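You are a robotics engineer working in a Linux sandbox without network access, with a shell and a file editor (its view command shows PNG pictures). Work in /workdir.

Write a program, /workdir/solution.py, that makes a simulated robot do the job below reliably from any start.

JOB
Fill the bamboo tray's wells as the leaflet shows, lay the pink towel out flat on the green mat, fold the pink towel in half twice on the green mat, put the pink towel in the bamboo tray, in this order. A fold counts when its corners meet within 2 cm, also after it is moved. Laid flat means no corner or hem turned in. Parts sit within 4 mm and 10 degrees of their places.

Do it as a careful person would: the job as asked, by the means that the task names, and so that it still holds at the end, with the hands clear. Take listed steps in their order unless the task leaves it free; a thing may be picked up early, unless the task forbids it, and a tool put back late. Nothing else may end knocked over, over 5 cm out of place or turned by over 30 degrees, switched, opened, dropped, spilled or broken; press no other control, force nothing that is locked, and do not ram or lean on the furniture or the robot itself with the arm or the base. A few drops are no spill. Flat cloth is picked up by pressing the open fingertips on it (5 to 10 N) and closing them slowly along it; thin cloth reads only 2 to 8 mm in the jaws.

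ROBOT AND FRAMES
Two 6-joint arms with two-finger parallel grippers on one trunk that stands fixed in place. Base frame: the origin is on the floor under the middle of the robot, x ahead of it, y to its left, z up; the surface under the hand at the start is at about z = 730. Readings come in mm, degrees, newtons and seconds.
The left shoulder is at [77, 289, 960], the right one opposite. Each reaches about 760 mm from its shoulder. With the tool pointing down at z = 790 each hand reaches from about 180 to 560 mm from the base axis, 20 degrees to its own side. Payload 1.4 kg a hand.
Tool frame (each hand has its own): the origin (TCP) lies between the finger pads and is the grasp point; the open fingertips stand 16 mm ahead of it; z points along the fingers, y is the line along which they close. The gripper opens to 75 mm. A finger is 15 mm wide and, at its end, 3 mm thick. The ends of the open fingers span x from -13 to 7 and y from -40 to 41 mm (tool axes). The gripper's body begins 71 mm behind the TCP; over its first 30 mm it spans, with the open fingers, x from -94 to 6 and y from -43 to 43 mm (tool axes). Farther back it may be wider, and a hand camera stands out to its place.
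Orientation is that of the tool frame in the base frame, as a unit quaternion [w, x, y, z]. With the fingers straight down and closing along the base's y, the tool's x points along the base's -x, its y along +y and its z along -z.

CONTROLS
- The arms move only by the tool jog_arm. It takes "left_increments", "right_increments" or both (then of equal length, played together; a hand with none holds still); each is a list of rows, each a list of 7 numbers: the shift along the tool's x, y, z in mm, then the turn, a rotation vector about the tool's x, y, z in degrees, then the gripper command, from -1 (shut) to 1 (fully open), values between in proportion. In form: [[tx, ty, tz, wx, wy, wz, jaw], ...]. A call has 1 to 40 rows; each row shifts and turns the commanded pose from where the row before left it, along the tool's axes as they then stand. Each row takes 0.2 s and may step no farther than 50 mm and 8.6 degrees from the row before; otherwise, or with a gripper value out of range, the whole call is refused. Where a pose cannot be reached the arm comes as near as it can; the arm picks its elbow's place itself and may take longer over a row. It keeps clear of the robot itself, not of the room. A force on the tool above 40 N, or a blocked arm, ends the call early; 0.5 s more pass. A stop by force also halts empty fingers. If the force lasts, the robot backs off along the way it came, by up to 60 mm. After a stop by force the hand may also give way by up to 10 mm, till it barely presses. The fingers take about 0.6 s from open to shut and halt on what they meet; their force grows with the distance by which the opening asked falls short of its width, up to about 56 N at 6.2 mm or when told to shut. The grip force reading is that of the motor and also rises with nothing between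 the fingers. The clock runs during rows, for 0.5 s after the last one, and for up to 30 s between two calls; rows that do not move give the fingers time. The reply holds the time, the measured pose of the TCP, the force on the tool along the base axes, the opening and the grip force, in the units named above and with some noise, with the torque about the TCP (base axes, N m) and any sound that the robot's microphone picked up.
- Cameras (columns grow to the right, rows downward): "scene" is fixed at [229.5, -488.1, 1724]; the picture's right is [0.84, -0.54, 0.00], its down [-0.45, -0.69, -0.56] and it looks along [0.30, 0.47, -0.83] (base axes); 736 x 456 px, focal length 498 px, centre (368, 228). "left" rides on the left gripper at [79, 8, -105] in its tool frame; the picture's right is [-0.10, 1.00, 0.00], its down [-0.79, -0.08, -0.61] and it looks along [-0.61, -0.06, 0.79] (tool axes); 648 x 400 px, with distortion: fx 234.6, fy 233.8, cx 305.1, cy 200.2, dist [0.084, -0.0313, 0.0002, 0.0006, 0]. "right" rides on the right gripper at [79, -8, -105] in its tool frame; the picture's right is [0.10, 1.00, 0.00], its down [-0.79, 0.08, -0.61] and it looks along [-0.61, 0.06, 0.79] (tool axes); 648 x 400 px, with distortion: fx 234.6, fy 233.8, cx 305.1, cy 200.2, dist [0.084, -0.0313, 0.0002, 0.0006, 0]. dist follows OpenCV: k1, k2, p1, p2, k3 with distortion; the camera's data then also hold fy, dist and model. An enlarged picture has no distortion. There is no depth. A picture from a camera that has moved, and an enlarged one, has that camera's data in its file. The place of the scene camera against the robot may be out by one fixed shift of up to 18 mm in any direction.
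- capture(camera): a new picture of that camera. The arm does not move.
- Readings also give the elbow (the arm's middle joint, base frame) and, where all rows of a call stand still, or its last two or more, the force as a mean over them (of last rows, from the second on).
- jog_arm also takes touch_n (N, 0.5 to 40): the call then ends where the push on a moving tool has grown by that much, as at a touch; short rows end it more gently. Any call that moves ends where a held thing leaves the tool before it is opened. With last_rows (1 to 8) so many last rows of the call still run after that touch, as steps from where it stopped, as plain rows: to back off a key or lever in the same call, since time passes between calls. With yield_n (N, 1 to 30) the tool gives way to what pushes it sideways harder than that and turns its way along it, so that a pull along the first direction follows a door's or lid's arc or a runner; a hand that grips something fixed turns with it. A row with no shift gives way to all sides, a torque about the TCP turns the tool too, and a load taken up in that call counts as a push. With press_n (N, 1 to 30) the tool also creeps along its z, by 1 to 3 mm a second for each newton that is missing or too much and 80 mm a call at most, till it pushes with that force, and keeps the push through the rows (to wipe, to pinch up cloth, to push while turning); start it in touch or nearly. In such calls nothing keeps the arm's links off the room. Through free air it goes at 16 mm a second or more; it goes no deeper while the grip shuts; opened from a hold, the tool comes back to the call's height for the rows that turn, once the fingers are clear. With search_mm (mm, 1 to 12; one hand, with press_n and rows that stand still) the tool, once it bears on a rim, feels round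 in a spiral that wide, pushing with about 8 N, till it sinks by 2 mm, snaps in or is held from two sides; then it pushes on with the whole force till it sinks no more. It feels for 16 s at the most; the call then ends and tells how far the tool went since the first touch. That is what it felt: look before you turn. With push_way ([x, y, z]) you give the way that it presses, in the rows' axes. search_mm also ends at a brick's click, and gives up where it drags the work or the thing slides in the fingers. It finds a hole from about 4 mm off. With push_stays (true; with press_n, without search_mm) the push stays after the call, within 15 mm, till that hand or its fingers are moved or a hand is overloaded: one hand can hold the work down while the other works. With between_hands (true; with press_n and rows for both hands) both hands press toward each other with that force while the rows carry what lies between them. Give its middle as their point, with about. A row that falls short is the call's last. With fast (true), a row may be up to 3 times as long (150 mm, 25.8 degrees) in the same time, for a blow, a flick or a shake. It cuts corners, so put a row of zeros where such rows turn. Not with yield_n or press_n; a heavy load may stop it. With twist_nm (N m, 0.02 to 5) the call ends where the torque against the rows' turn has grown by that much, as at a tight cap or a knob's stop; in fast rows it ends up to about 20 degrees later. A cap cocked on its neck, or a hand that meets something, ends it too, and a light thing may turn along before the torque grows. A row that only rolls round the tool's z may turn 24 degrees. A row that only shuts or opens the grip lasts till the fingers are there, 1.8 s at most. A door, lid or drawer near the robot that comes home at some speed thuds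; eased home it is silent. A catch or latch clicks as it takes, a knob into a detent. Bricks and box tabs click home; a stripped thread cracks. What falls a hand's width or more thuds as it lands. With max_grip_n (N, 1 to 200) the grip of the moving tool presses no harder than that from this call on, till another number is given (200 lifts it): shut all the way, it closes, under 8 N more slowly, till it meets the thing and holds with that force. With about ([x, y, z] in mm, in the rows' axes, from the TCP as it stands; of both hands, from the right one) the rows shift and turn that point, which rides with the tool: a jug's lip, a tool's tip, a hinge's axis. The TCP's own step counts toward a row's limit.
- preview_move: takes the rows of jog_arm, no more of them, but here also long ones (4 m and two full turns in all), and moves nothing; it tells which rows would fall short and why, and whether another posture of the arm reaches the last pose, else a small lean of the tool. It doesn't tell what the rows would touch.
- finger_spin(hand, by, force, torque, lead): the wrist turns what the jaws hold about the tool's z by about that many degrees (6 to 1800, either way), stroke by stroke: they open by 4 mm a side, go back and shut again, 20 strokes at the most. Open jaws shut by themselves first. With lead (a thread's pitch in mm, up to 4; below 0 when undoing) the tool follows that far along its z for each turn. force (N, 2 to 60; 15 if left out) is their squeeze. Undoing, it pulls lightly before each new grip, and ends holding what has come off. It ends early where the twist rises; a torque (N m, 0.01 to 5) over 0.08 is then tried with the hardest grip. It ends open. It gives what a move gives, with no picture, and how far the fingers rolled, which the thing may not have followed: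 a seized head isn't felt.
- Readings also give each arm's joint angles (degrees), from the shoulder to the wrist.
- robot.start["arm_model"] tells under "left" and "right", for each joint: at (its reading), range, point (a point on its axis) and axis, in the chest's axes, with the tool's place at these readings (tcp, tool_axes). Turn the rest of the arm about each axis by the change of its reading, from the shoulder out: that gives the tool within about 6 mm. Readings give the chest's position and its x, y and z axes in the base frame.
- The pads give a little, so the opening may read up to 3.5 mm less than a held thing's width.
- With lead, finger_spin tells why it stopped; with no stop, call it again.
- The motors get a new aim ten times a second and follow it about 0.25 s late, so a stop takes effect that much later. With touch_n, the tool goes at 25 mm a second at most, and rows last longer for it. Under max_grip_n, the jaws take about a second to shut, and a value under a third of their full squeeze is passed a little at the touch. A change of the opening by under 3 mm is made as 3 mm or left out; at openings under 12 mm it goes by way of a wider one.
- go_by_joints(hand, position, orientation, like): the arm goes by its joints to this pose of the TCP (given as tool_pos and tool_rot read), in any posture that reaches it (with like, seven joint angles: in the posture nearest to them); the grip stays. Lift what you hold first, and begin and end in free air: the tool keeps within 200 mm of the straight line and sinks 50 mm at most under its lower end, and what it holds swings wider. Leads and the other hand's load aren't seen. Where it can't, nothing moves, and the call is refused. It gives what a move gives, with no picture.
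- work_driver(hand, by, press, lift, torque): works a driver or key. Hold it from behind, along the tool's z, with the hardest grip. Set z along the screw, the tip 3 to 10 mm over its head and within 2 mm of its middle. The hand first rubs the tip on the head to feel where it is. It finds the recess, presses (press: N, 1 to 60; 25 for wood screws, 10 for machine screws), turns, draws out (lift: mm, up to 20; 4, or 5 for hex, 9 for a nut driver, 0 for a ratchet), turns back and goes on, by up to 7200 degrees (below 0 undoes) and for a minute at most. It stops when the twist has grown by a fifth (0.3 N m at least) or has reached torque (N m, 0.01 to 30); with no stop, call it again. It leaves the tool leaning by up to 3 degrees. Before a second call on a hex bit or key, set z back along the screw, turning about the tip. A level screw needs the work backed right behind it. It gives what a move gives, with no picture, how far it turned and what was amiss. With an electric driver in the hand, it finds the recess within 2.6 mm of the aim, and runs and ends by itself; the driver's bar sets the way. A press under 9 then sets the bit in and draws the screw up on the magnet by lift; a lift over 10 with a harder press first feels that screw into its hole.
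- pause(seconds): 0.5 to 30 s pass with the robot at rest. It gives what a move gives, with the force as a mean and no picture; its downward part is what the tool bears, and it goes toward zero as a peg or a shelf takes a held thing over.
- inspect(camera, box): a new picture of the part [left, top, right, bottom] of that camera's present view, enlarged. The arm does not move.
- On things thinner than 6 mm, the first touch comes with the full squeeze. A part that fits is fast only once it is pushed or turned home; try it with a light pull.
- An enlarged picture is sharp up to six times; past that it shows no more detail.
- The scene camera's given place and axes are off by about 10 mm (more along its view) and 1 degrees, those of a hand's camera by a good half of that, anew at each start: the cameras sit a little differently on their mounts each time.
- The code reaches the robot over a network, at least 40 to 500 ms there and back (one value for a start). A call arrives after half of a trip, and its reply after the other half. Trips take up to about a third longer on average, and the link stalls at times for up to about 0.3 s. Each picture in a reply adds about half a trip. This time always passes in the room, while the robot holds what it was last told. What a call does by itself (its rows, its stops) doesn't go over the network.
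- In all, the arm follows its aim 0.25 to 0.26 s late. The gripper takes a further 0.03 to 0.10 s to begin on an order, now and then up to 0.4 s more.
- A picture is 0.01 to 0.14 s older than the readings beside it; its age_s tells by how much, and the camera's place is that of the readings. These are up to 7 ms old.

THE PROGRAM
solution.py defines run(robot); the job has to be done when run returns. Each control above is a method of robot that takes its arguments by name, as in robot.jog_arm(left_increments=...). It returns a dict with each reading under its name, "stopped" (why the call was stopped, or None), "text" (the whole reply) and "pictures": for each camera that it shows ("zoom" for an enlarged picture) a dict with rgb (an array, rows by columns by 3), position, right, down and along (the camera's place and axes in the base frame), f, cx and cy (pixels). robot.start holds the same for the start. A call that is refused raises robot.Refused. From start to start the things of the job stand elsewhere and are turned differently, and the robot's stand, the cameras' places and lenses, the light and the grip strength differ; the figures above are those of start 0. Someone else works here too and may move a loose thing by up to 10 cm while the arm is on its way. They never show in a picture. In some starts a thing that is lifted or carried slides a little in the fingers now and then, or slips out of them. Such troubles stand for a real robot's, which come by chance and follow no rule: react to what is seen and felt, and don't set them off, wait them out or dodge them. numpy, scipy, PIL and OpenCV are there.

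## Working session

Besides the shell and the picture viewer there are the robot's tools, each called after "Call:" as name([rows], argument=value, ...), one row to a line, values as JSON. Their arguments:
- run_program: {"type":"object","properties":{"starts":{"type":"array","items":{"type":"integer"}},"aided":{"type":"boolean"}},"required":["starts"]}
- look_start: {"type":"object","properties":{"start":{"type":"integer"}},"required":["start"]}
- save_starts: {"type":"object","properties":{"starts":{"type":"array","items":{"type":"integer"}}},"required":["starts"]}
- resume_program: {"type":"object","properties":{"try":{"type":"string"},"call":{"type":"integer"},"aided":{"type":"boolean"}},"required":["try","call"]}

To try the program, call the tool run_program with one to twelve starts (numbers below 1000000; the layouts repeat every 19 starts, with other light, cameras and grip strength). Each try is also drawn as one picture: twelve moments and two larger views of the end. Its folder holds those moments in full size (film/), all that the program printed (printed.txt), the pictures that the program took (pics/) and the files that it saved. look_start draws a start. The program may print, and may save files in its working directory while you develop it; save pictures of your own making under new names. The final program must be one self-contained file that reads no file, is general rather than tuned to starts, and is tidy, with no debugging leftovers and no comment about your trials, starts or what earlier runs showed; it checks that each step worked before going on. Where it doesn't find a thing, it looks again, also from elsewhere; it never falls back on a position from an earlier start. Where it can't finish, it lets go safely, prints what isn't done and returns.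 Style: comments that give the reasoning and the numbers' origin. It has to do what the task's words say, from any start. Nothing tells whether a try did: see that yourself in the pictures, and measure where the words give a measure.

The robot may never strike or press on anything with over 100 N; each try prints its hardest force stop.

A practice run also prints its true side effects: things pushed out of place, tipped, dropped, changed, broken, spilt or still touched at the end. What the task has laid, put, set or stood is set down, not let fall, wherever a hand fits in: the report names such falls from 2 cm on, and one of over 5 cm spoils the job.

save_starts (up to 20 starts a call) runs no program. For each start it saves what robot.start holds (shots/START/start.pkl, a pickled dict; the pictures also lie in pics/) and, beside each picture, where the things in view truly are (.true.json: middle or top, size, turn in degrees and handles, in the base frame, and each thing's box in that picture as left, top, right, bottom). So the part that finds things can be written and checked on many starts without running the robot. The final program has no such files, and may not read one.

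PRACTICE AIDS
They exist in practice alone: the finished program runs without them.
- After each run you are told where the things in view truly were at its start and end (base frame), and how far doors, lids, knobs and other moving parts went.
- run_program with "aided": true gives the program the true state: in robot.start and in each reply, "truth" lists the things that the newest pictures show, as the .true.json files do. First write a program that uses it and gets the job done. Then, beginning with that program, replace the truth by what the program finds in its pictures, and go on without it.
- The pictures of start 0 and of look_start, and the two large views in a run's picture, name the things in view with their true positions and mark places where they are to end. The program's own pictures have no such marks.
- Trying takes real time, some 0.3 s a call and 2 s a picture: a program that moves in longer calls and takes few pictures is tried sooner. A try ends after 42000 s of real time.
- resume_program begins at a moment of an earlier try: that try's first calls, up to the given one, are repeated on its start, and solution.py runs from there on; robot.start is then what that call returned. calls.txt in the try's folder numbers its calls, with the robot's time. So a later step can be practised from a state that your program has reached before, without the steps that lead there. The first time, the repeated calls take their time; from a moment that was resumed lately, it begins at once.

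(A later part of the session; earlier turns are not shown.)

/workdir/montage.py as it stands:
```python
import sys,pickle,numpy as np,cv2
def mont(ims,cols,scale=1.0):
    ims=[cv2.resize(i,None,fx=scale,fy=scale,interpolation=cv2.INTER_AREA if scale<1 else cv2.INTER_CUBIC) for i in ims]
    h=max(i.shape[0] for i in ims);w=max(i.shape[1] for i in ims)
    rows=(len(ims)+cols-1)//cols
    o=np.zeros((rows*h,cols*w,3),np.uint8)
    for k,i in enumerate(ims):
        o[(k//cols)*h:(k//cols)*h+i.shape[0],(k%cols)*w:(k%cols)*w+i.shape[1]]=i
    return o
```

View /workdir/v/scene_a.png

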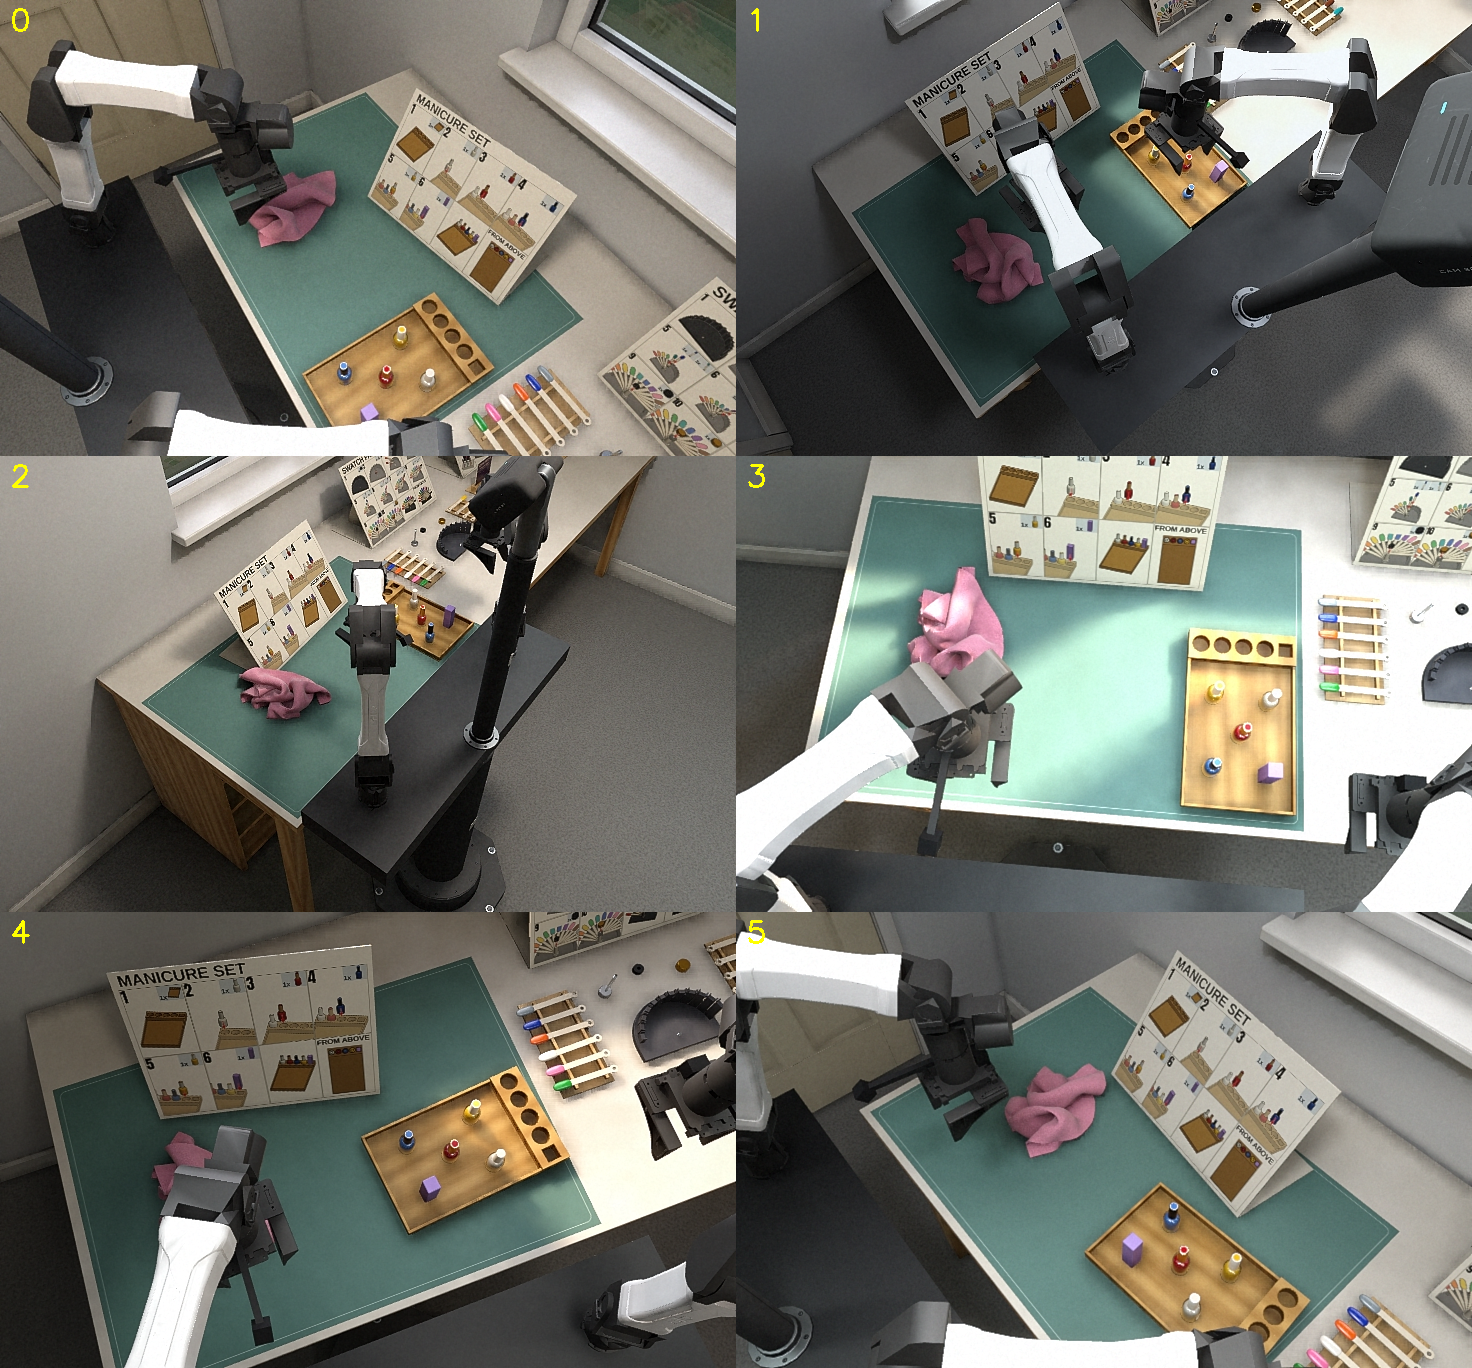

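View /workdir/v/scene_b.png

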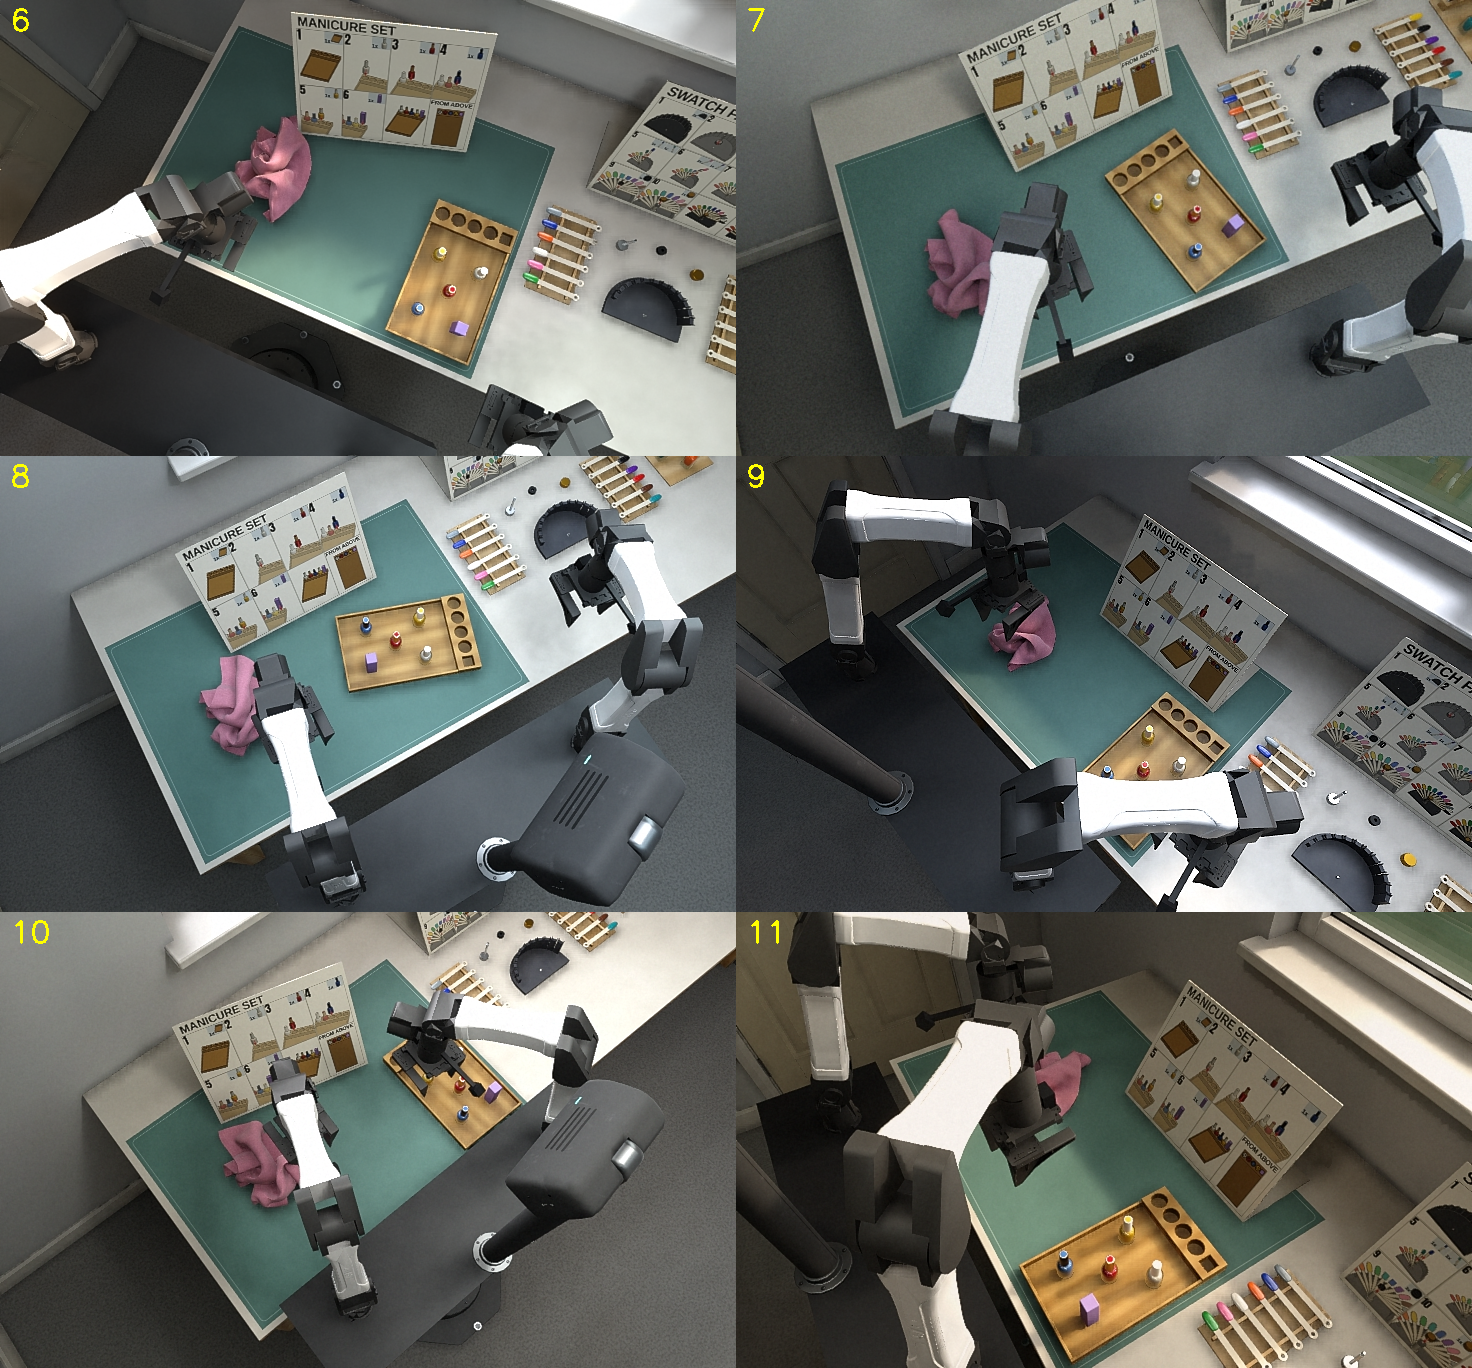

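View /workdir/v/scene_c.png

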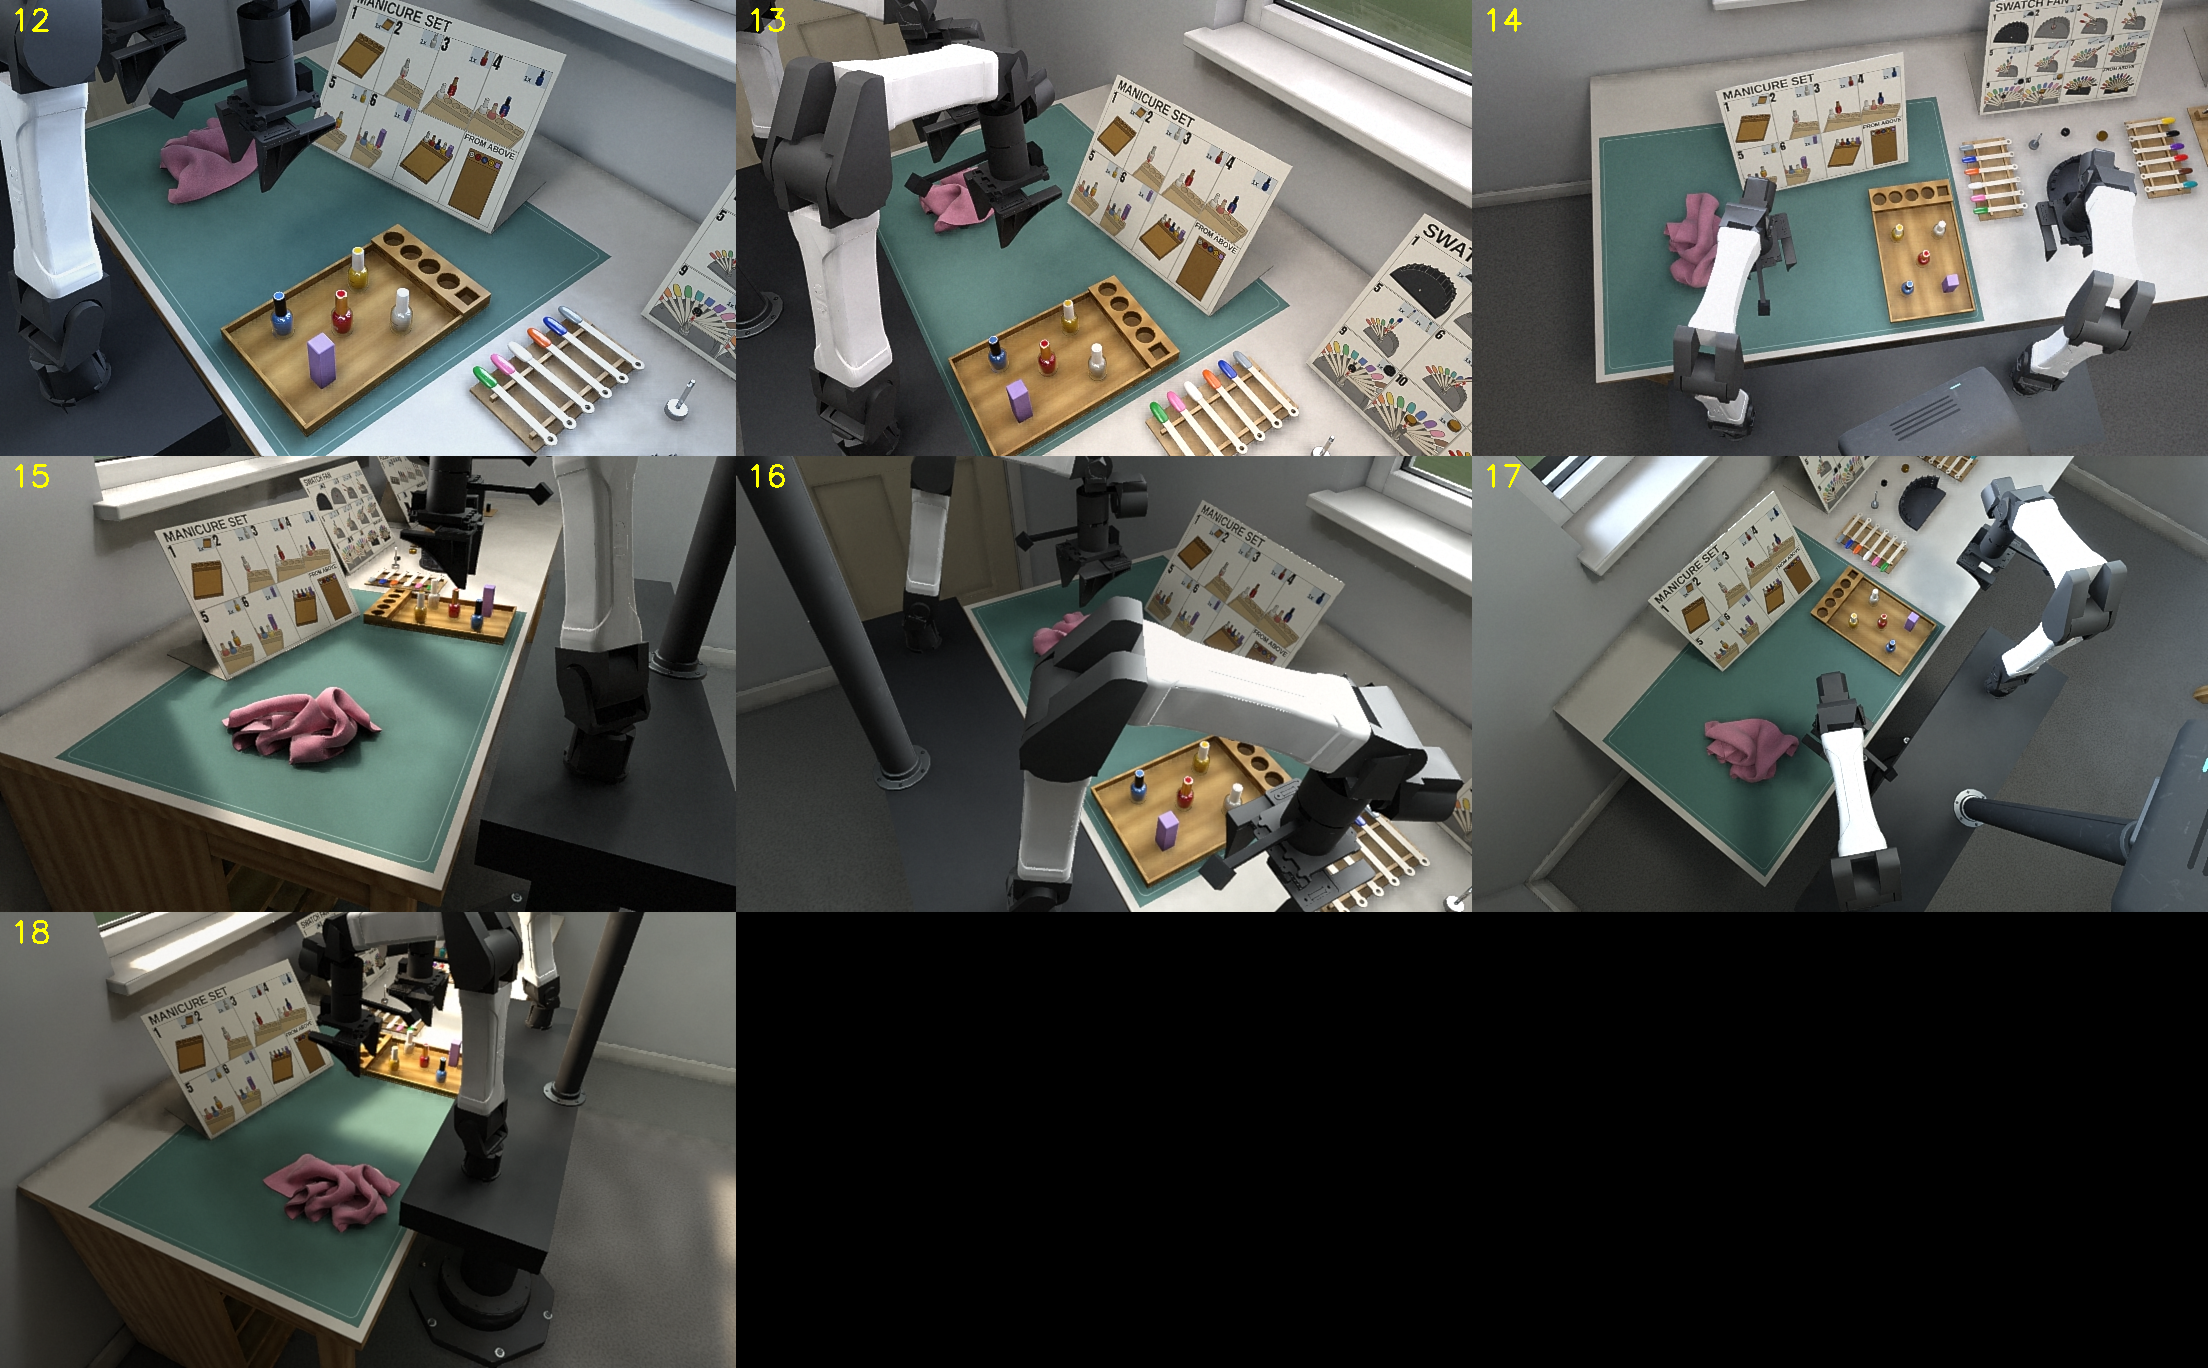

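```bash
cd /workdir; cat > solution.py <<'E'
import numpy as np, cv2
def run(robot):
    print([m for m in dir(robot) if not m.startswith('_')])
    print(robot.start.get('truth'))
    for box in ([100,20,390,215],[240,110,390,200],[120,110,270,215],[355,145,580,330],[480,145,580,260],[380,190,520,310],[140,200,260,300]):
        r=robot.inspect(camera='scene',box=box)
        z=r['pictures']['zoom']
        print(r['text'], {k:(v.shape if k=='rgb' else v) for k,v in z.items()})
    r=robot.capture(camera='left')
    print(r['text'],r.keys())
    r=robot.jog_arm(right_increments=[[0,0,-10,0,0,0,1]])
    print(r['text'],r.keys(),r['pictures'].keys())
    r=robot.inspect(camera='right',box=[0,0,648,400])
    z=r['pictures']['zoom']
    print(r['text'], {k:(v.shape if k=='rgb' else v) for k,v in z.items()})
    r=robot.preview_move(right_increments=[[-300,0,100,0,0,0,1],[-300,0,100,0,0,0,1]])
    print(r)
    r=robot.pause(seconds=0.5)
    print(r)
E
```

```text
(no output)
```

Call:
run_program(starts=[4], aided=true)

```text
start 4: the program ran to its end; ended at 4 s after 12 calls; force stops 0; side effects: none; picture: runs/002_start4/film.png
truly, at the start (base frame, mm): base coat bottle middle [378.0, -283.0, 772.0], turned -175.0 degrees; colour coat bottle middle [422.0, -214.0, 772.0], turned -175.0 degrees; gloss coat bottle middle [466.0, -145.0, 772.0], turned -175.0 degrees; nail oil bottle middle [478.0, -279.0, 772.0], turned -175.0 degrees; sanding block middle [368.0, -149.0, 772.0], turned -175.0 degrees; pink towel middle [493.0, 240.0, 751.0], its own corners [[572.0, 317.0, 733.0], [453.0, 256.0, 732.0], [382.0, 179.0, 733.0], [642.0, 247.0, 733.0]], 29% lying open; green mat top [510.0, 15.0, 730.0], turned 90.0 degrees; bamboo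 tray top [423.0, -218.0, 735.0], turned -175.0 degrees; swatch stick middle [474.0, -518.0, 748.0], turned 89.0 degrees; swatch stick middle [508.0, -518.0, 748.0], turned 90.0 degrees; bamboo tray middle [425.0, -244.0, 743.0], turned -175.0 degrees; swatch stick middle [541.0, -518.0, 748.0], turned 91.0 degrees; stick rest middle [560.0, -520.0, 737.0], turned -90.0 degrees; swatch stick middle [579.0, -518.0, 748.0], turned 89.0 degrees; swatch stick middle [613.0, -518.0, 748.0], turned 90.0 degrees
truly, at the end (base frame, mm): base coat bottle middle [378.0, -283.0, 772.0], turned -175.0 degrees; colour coat bottle middle [422.0, -214.0, 772.0], turned -175.0 degrees; gloss coat bottle middle [466.0, -145.0, 772.0], turned -175.0 degrees; nail oil bottle middle [478.0, -279.0, 772.0], turned -175.0 degrees; sanding block middle [368.0, -149.0, 772.0], turned -175.0 degrees; pink towel middle [493.0, 240.0, 751.0], its own corners [[572.0, 317.0, 733.0], [453.0, 256.0, 732.0], [382.0, 179.0, 733.0], [642.0, 247.0, 733.0]], 29% lying open; green mat top [510.0, 15.0, 730.0], turned 90.0 degrees; bamboo tray top [423.0, -218.0, 735.0], turned -175.0 degrees; swatch stick middle [474.0, -518.0, 748.0], turned 89.0 degrees; swatch stick middle [508.0, -518.0, 748.0], turned 90.0 degrees; bamboo tray middle [425.0, -244.0, 743.0], turned -175.0 degrees; swatch stick middle [541.0, -518.0, 748.0], turned 91.0 degrees; stick rest middle [560.0, -520.0, 737.0], turned -90.0 degrees; swatch stick middle [579.0, -518.0, 748.0], turned 89.0 degrees; swatch stick middle [613.0, -518.0, 748.0], turned 90.0 degrees
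: 75.0, 'right_gripper_force': 0.0, 'right_joint angles': [-35.2, 5.0, 0.0, 91.1, 83.5, 90.5, -34.7], 'right_elbow': [94.8, -324.9, 1223.2], 'chest position': [-0.1, 0.1, 959.9], 'chest axes': [[1.0, 0.0, 0.0], [0.0, 1.0, 0.0], [0.0, 0.0, 1.0]], 'truth': [{'name': 'base coat bottle', 'centre': [378.0, -283.0, 772.0], 'size': [31.0, 31.0, 74.0], 'yaw': -175.0, 'tilt': 0, 'foot_top_z': [735.0, 809.0]}, {'name': 'colour coat bottle', 'centre': [422.0, -214.0, 772.0], 'size': [31.0, 31.0, 74.0], 'yaw': -175.0, 'tilt': 0, 'foot_top_z': [735.0, 809.0]}, {'name': 'gloss coat bottle', 'centre': [466.0, -145.0, 772.0], 'size': [31.0, 31.0, 74.0], 'yaw': -175.0, 'tilt': 0, 'foot_top_z': [735.0, 809.0]}, {'name': 'nail oil bottle', 'centre': [478.0, -279.0, 772.0], 'size': [31.0, 31.0, 74.0], 'yaw': -175.0, 'tilt': 0, 'foot_top_z': [735.0, 809.0]}, {'name': 'sanding block', 'centre': [368.0, -149.0, 772.0], 'size': [25.0, 25.0, 75.0], 'yaw': -175.0, 'tilt': 0, 'foot_top_z': [735.0, 810.0]}, {'name': 'pink towel', 'centre': [493.0, 240.0, 751.0], 'corners': [[380.0, 165.0, 733.0], [395.0, 132.0, 745.0], [642.0, 247.0, 733.0], [572.0, 317.0, 733.0]], 'top_z': 792.0, 'own_corners': [[572.0, 317.0, 733.0], [453.0, 256.0, 732.0], [382.0, 179.0, 733.0], [642.0, 247.0, 733.0]], 'lies_open': 0.29}, {'name': 'green mat', 'top': [510.0, 15.0, 730.0], 'size': [880.0, 600.0], 'yaw': 90.0}, {'name': 'bamboo tray', 'top': [423.0, -218.0, 735.0], 'size': [190.0, 267.0], 'yaw': -175.0}, {'name': 'swatch stick', 'centre': [474.0, -518.0, 748.0], 'size': [136.0, 17.0, 5.0], 'yaw': 89.0, 'tilt': 0, 'foot_top_z': [745.0, 750.0]}, {'name': 'swatch stick', 'centre': [508.0, -518.0, 748.0], 'size': [136.0, 17.0, 5.0], 'yaw': 90.0, 'tilt': 0, 'foot_top_z': [745.0, 750.0]}, {'name': 'bamboo tray', 'centre':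 [425.0, -244.0, 743.0], 'size': [200.0, 330.0, 26.0], 'yaw': -175.0, 'tilt': 0, 'foot_top_z': [730.0, 756.0]}, {'name': 'swatch stick', 'centre': [541.0, -518.0, 748.0], 'size': [136.0, 17.0, 5.0], 'yaw': 91.0, 'tilt': 0, 'foot_top_z': [745.0, 750.0]}, {'name': 'stick rest', 'centre': [560.0, -520.0, 737.0], 'size': [110.0, 215.0, 15.0], 'yaw': -90.0, 'tilt': 0, 'foot_top_z': [730.0, 745.0]}, {'name': 'swatch stick', 'centre': [579.0, -518.0, 748.0], 'size': [136.0, 17.0, 5.0], 'yaw': 89.0, 'tilt': 0, 'foot_top_z': [745.0, 750.0]}, {'name': 'swatch stick', 'centre': [613.0, -518.0, 748.0], 'size': [136.0, 17.0, 5.0], 'yaw': 90.0, 'tilt': 0, 'foot_top_z': [745.0, 750.0]}], 'pictures': {}}
```

```bash
cd /workdir; ls -R runs/002_start4; cat runs/002_start4/calls.txt; cut -c1-700 runs/002_start4/printed.txt | grep -v '^left_\|^right_\|^chest' 
```

```text
runs/002_start4:
calls.txt
film
film.png
pics
printed.txt
solution.py

runs/002_start4/film:
00_0s.png
01_0s.png
02_0s.png
03_0s.png
04_0s.png
05_0s.png
06_4s.png
07_4s.png
08_4s.png
09_4s.png
10_4s.png
11_4s.png

runs/002_start4/pics:
000_left.json
000_left.png
000_right.json
000_right.png
000_scene.json
000_scene.png
001_zoom.json
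001_zoom.png
002_zoom.json
002_zoom.png
003_zoom.json
003_zoom.png
004_zoom.json
004_zoom.png
005_zoom.json
005_zoom.png
006_zoom.json
006_zoom.png
007_zoom.json
007_zoom.png
008_left.json
008_left.png
010_zoom.json
010_zoom.png
1 0.1 s inspect
2 0.3 s inspect
3 0.5 s inspect
4 0.6 s inspect
5 0.8 s inspect
6 1.0 s inspect
7 1.2 s inspect
8 1.4 s capture
9 2.2 s jog_arm
10 2.4 s inspect
11 2.5 s preview_move
12 3.6 s pause
['Refused', 'start']
[{'name': 'base coat bottle', 'centre': [378.0, -283.0, 772.0], 'size': [31.0, 31.0, 74.0], 'yaw': -175.0, 'tilt': 0, 'foot_top_z': [735.0, 809.0]}, {'name': 'colour coat bottle', 'centre': [422.0, -214.0, 772.0], 'size': [31.0, 31.0, 74.0], 'yaw': -175.0, 'tilt': 0, 'foot_top_z': [735.0, 809.0]}, {'name': 'gloss coat bottle', 'centre': [466.0, -145.0, 772.0], 'size': [31.0, 31.0, 74.0], 'yaw': -175.0, 'tilt': 0, 'foot_top_z': [735.0, 809.0]}, {'name': 'nail oil bottle', 'centre': [478.0, -279.0, 772.0], 'size': [31.0, 31.0, 74.0], 'yaw': -175.0, 'tilt': 0, 'foot_top_z': [735.0, 809.0]}, {'name': 'sanding block', 'centre': [368.0, -149.0, 772.0], 'size': [25.0, 25.0, 75.0], 'yaw': -175.0, 't
2.34 times; it has an f, cx and cy of its own {'position': array([ 165. ,   34.1, 1856.4]), 'right': array([-0.3433, -0.9392,  0.    ]), 'down': array([-0.8941,  0.3268, -0.3063]), 'along': array([ 0.2877, -0.1052, -0.9519]), 'f': 1446.9, 'cx': 655.6, 'cy': 486.4, 'age_s': 0.045, 'rgb': (456, 736, 3)}
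4.91 times; it has an f, cx and cy of its own {'position': array([ 165. ,   34.1, 1856.4]), 'right': array([-0.3433, -0.9392,  0.    ]), 'down': array([-0.8941,  0.3268, -0.3063]), 'along': array([ 0.2877, -0.1052, -0.9519]), 'f': 3036.0, 'cx': 628.1, 'cy': 586.2, 'age_s': 0.026, 'rgb': (456, 736, 3)}
4.34 times; it has an f, cx and cy of its own {'position': array([ 165. ,   34.1, 1856.4]), 'right': array([-0.3433, -0.9392,  0.    ]), 'down': array([-0.8941,  0.3268, -0.3063]), 'along': array([ 0.2877, -0.1052, -0.9519]), 'f': 2687.1, 'cx': 1119.3, 'cy': 512.5, 'age_s': 0.04, 'rgb': (456, 736, 3)}
2.47 times; it has an f, cx and cy of its own {'position': array([ 165. ,   34.1, 1856.4]), 'right': array([-0.3433, -0.9392,  0.    ]), 'down': array([-0.8941,  0.3268, -0.3063]), 'along': array([ 0.2877, -0.1052, -0.9519]), 'f': 1525.1, 'cx': 122.7, 'cy': 204.6, 'age_s': 0.054, 'rgb': (456, 736, 3)}
3.97 times; it has an f, cx and cy of its own {'position': array([ 165. ,   34.1, 1856.4]), 'right': array([-0.3433, -0.9392,  0.    ]), 'down': array([-0.8941,  0.3268, -0.3063]), 'along': array([ 0.2877, -0.1052, -0.9519]), 'f': 2453.5, 'cx': -274.4, 'cy': 329.1, 'age_s': 0.035, 'rgb': (456, 736, 3)}
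3.80 times; it has an f, cx and cy of its own {'position': array([ 165. ,   34.1, 1856.4]), 'right': array([-0.3433, -0.9392,  0.    ]), 'down': array([-0.8941,  0.3268, -0.3063]), 'along': array([ 0.2877, -0.1052, -0.9519]), 'f': 2351.2, 'cx': 56.4, 'cy': 144.4, 'age_s': 0.049, 'rgb': (456, 736, 3)}
4.56 times; it has an f, cx and cy of its own {'position': array([ 165. ,   34.1, 1856.4]), 'right': array([-0.3433, -0.9392,  0.    ]), 'down': array([-0.8941,  0.3268, -0.3063]), 'along': array([ 0.2877, -0.1052, -0.9519]), 'f': 2821.5, 'cx': 1134.1, 'cy': 127.7, 'age_s': 0.03, 'rgb': (456, 736, 3)}
taken dict_keys(['stopped', 'text', 'taken', 'truth', 'pictures'])
t: 2.2
right joints allow a turn about the tool's z of: [160.0, -80.0]
0.95 times; it has an f, cx and cy of its own {'position': array([ 179.4, -475.8, 1118.7]), 'right': array([-0.0904,  0.9958, -0.0134]), 'down': array([0.7861, 0.0795, 0.613 ]), 'along': array([ 0.6114,  0.0449, -0.79  ]), 'f': 223.8, 'cx': 295.9, 'cy': 199.6, 'age_s': 0.049, 'rgb': (398, 648, 3)}
{'stopped': None, 'text': 'right hand would fall short: row 1, 2 (row 1: joint 4 at its end (1 is at the shoulder); short by 120.0 mm and 0.0 degrees; no clear posture reaches the last pose from here)', 'right hand would fall short': 'row 1, 2 (row 1: joint 4 at its end (1 is at the shoulder); short by 120.0 mm and 0.0 degrees; no clear posture reaches the last pose from here)', 'truth': [{'name': 'base coat bottle', 'centre': [378.0, -283.0, 772.0], 'size': [31.0, 31.0, 74.0], 'yaw': -175.0, 'tilt': 0, 'foot_top_z': [735.0, 809.0]}, {'name': 'colour coat bottle', 'centre': [422.0, -214.0, 772.0], 'size': [31.0, 31.0, 74.0], 'yaw': -175.0, 'tilt': 0, 'foot_top_z': [735.0, 809.0]}, {'name': '
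{'stopped': None, 'text': 't: 3.6\nleft_tool_pos: [301.5, 149.1, 993.4]\nleft_tool_rot: [0.005, 0.003, 1.0, 0.002]\nleft_ft_force: [-0.6, 0.1, 0.5]\nleft_mean force: [-0.12, 0.0, 0.02]\nleft_torque: [-0.01, -0.01, -0.02]\nleft_width: 75.0\nleft_gripper_force: 0.0\nleft_joint angles: [28.1, 10.7, 0.0, 89.6, 79.2, 90.4, 27.7]\nleft_elbow: [121.0, 267.0, 1218.9]\nright_tool_pos: [256.1, -470.5, 1016.3]\nright_tool_rot: [0.0, 0.004, 1.0, -0.006]\nright_ft_force: [-2.5, 1.0, -1.3]\nright_mean force: [-1.8, 1.05, -1.68]\nright_torque: [-0.03, -0.04, 0.03]\nright_width: 75.0\nright_gripper_force: 0.0\nright_joint angles: [-35.2, 5.0, 0.0, 91.1, 83.5, 90.5, -34.7]\nright_elbow: [94.8, -324.9, 1223.2
```

View /workdir/runs/002_start4/pics/001_zoom.png

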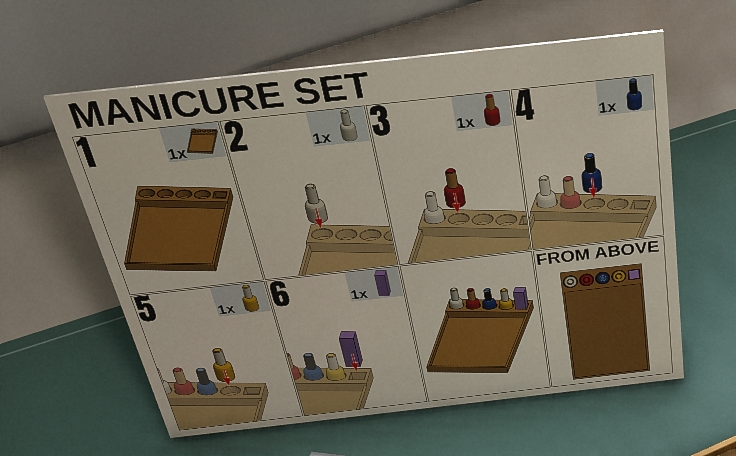

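View /workdir/runs/002_start4/pics/002_zoom.png

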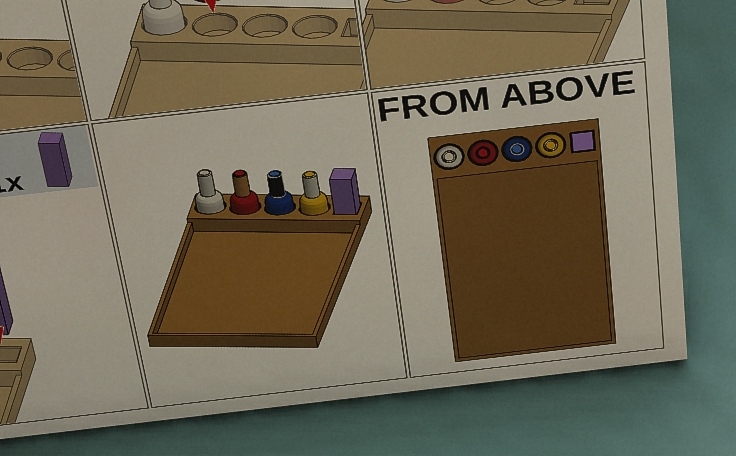

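View /workdir/runs/002_start4/pics/004_zoom.png

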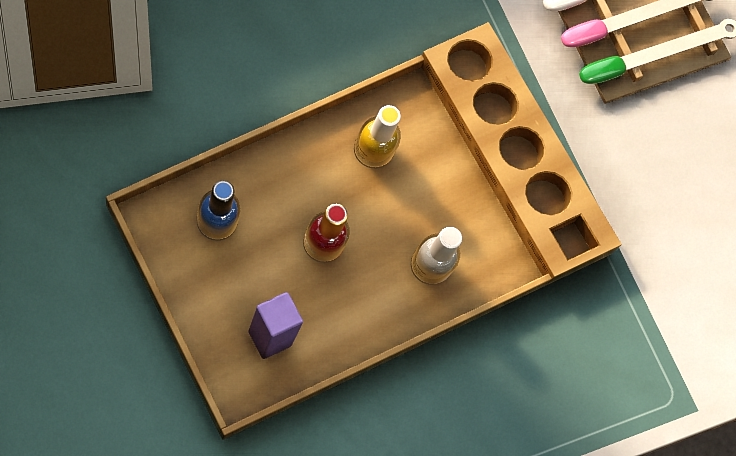

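View /workdir/runs/002_start4/pics/005_zoom.png

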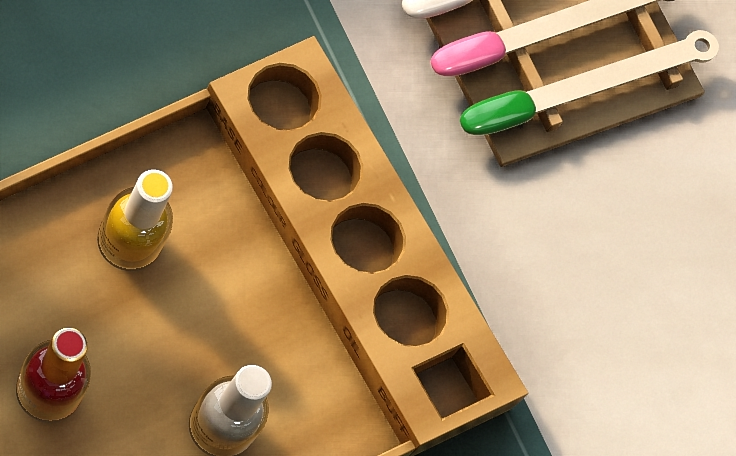

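View /workdir/runs/002_start4/pics/006_zoom.png

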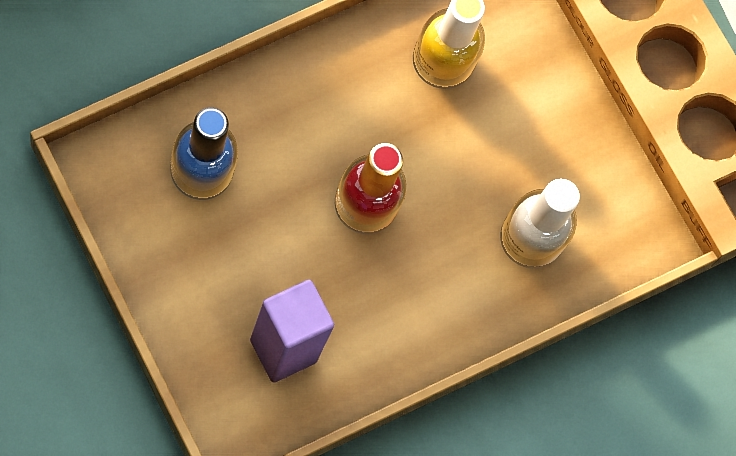

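View /workdir/runs/002_start4/film.png

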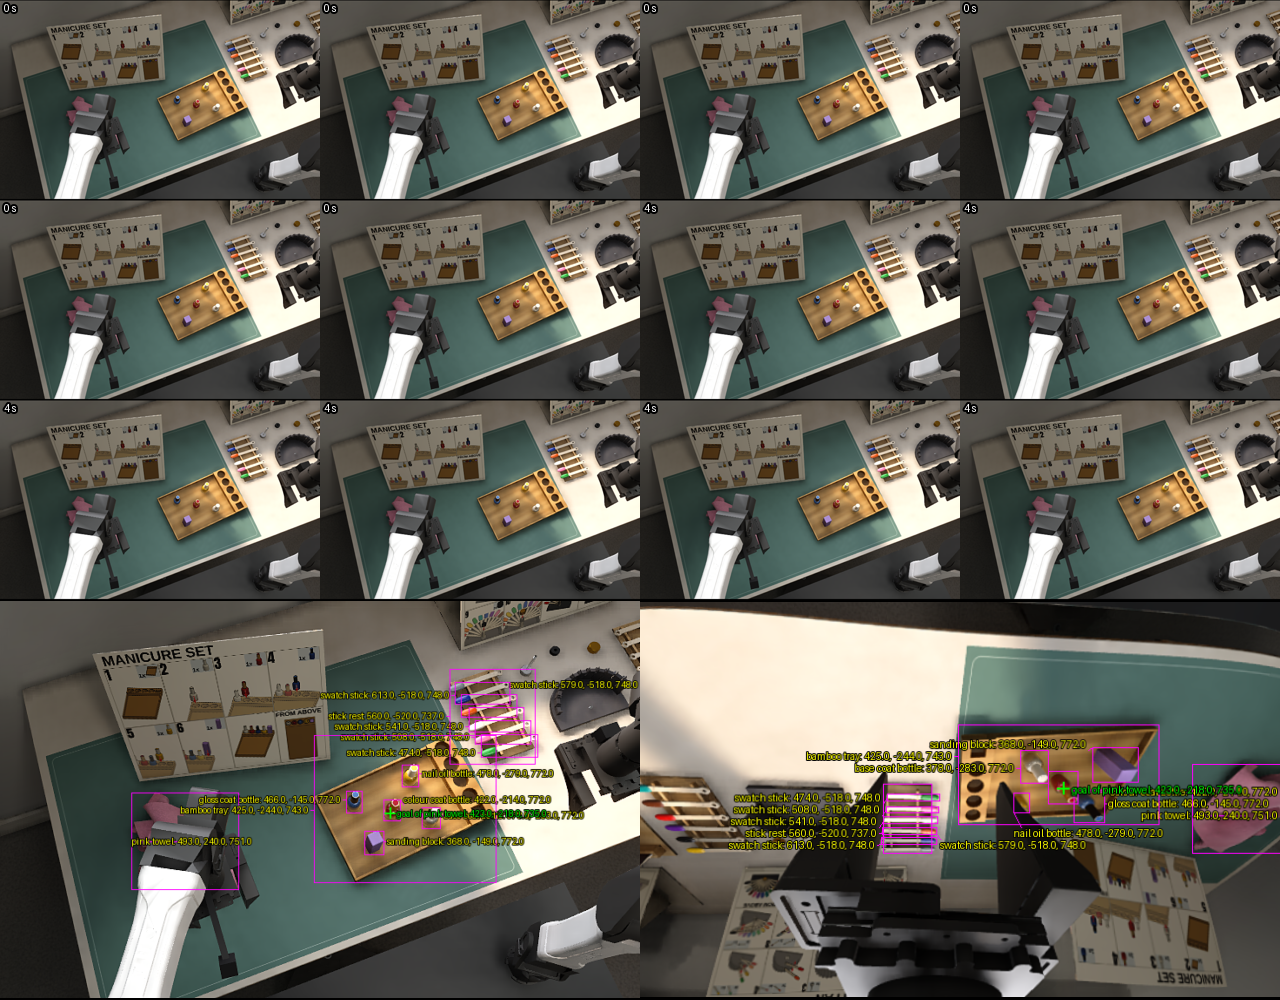

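```bash
cd /workdir
cat > dev.py <<'E'
import json,numpy as np,cv2,glob,os,pickle
from montage import mont
def load(path):
    d=json.load(open(path[:-4]+'.json'))
    for k in ('position','right','down','along','dist'):
        if k in d: d[k]=np.array(d[k],float)
    d['rgb']=cv2.imread(path)[:,:,::-1].copy()
    return d
def proj(c,P):
    P=np.asarray(P,float)-c['position']
    x=P@c['right'];y=P@c['down'];z=P@c['along']
    x=x/z;y=y/z
    if 'dist' in c:
        k1,k2,p1,p2,k3=c['dist'];r2=x*x+y*y
        s=1+k1*r2+k2*r2*r2+k3*r2**3
        x,y=x*s+2*p1*x*y+p2*(r2+2*x*x),y*s+p1*(r2+2*y*y)+2*p2*x*y
    return np.stack([c['cx']+c['f']*x,c['cy']+c.get('fy',c['f'])*y],-1)
def back(c,uv,z):
    uv=np.asarray(uv,float)
    d=((uv[...,0:1]-c['cx'])/c['f'])*c['right']+((uv[...,1:2]-c['cy'])/c['f'])*c['down']+c['along']
    return c['position']+d*((z-c['position'][2])/d[...,2:3])
def ortho(c,x0,x1,y0,y1,z,res):
    xs=np.arange(x1,x0,-res);ys=np.arange(y1,y0,-res)
    P=np.stack(np.broadcast_arrays(xs[:,None],ys[None,:],z),-1).astype(float)
    uv=proj(c,P).astype(np.float32)
    return cv2.remap(c['rgb'],uv[...,0],uv[...,1],cv2.INTER_LINEAR)
def save(name,rgb): cv2.imwrite('/workdir/v/'+name+'.png',np.ascontiguousarray(rgb[:,:,::-1]))
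E
python3 -c "
from dev import *
c=load('runs/002_start4/pics/005_zoom.png')
pts={'blk_outer_L':(315,36),'blk_outer_R':(527,396),'blk_inner_L':(208,87),'blk_inner_R':(418,446),'w1':(283.5,96.5),'w2':(325,167),'w3':(367.5,238.5),'w4':(410,311),'sq1':(414,369),'sq2':(464,344),'sq3':(494,395),'sq4':(443,419),'w3a':(331,238.5),'w3b':(404,238.5)}
P={k:back(c,v,756) for k,v in pts.items()}
o=(P['blk_outer_L']+P['blk_outer_R'])/2
ex=P['blk_outer_R']-P['blk_outer_L'];print(np.linalg.norm(ex));s=200/np.linalg.norm(ex);ex/=np.linalg.norm(ex);ey=np.cross([0,0,1],ex)
for k,p in P.items(): print(k,np.round([(p-o)@ex*s,(p-o)@ey*s+165],1))
print(o,ex,ey)
c=load('runs/002_start4/pics/007_zoom.png')
"

```

```text
202.62305912903852
blk_outer_L [-100.  165.]
blk_outer_R [100. 165.]
blk_inner_L [-98.3 105.3]
blk_inner_R [ 99.5 107.5]
w1 [-78.6 135.8]
w2 [-38.5 136.1]
w3 [  1.6 136.5]
w4 [ 41.3 136.7]
sq1 [ 66.7 124.3]
sq2 [ 65.9 151.4]
sq3 [ 93.2 151.5]
sq4 [ 93.2 124.4]
w3a [ -5.7 120.9]
w3b [  8.8 152.1]
[ 439.19632036 -419.17362691  756.        ] [-0.99637504 -0.08506929  0.        ] [ 0.08506929 -0.99637504  0.        ]
```

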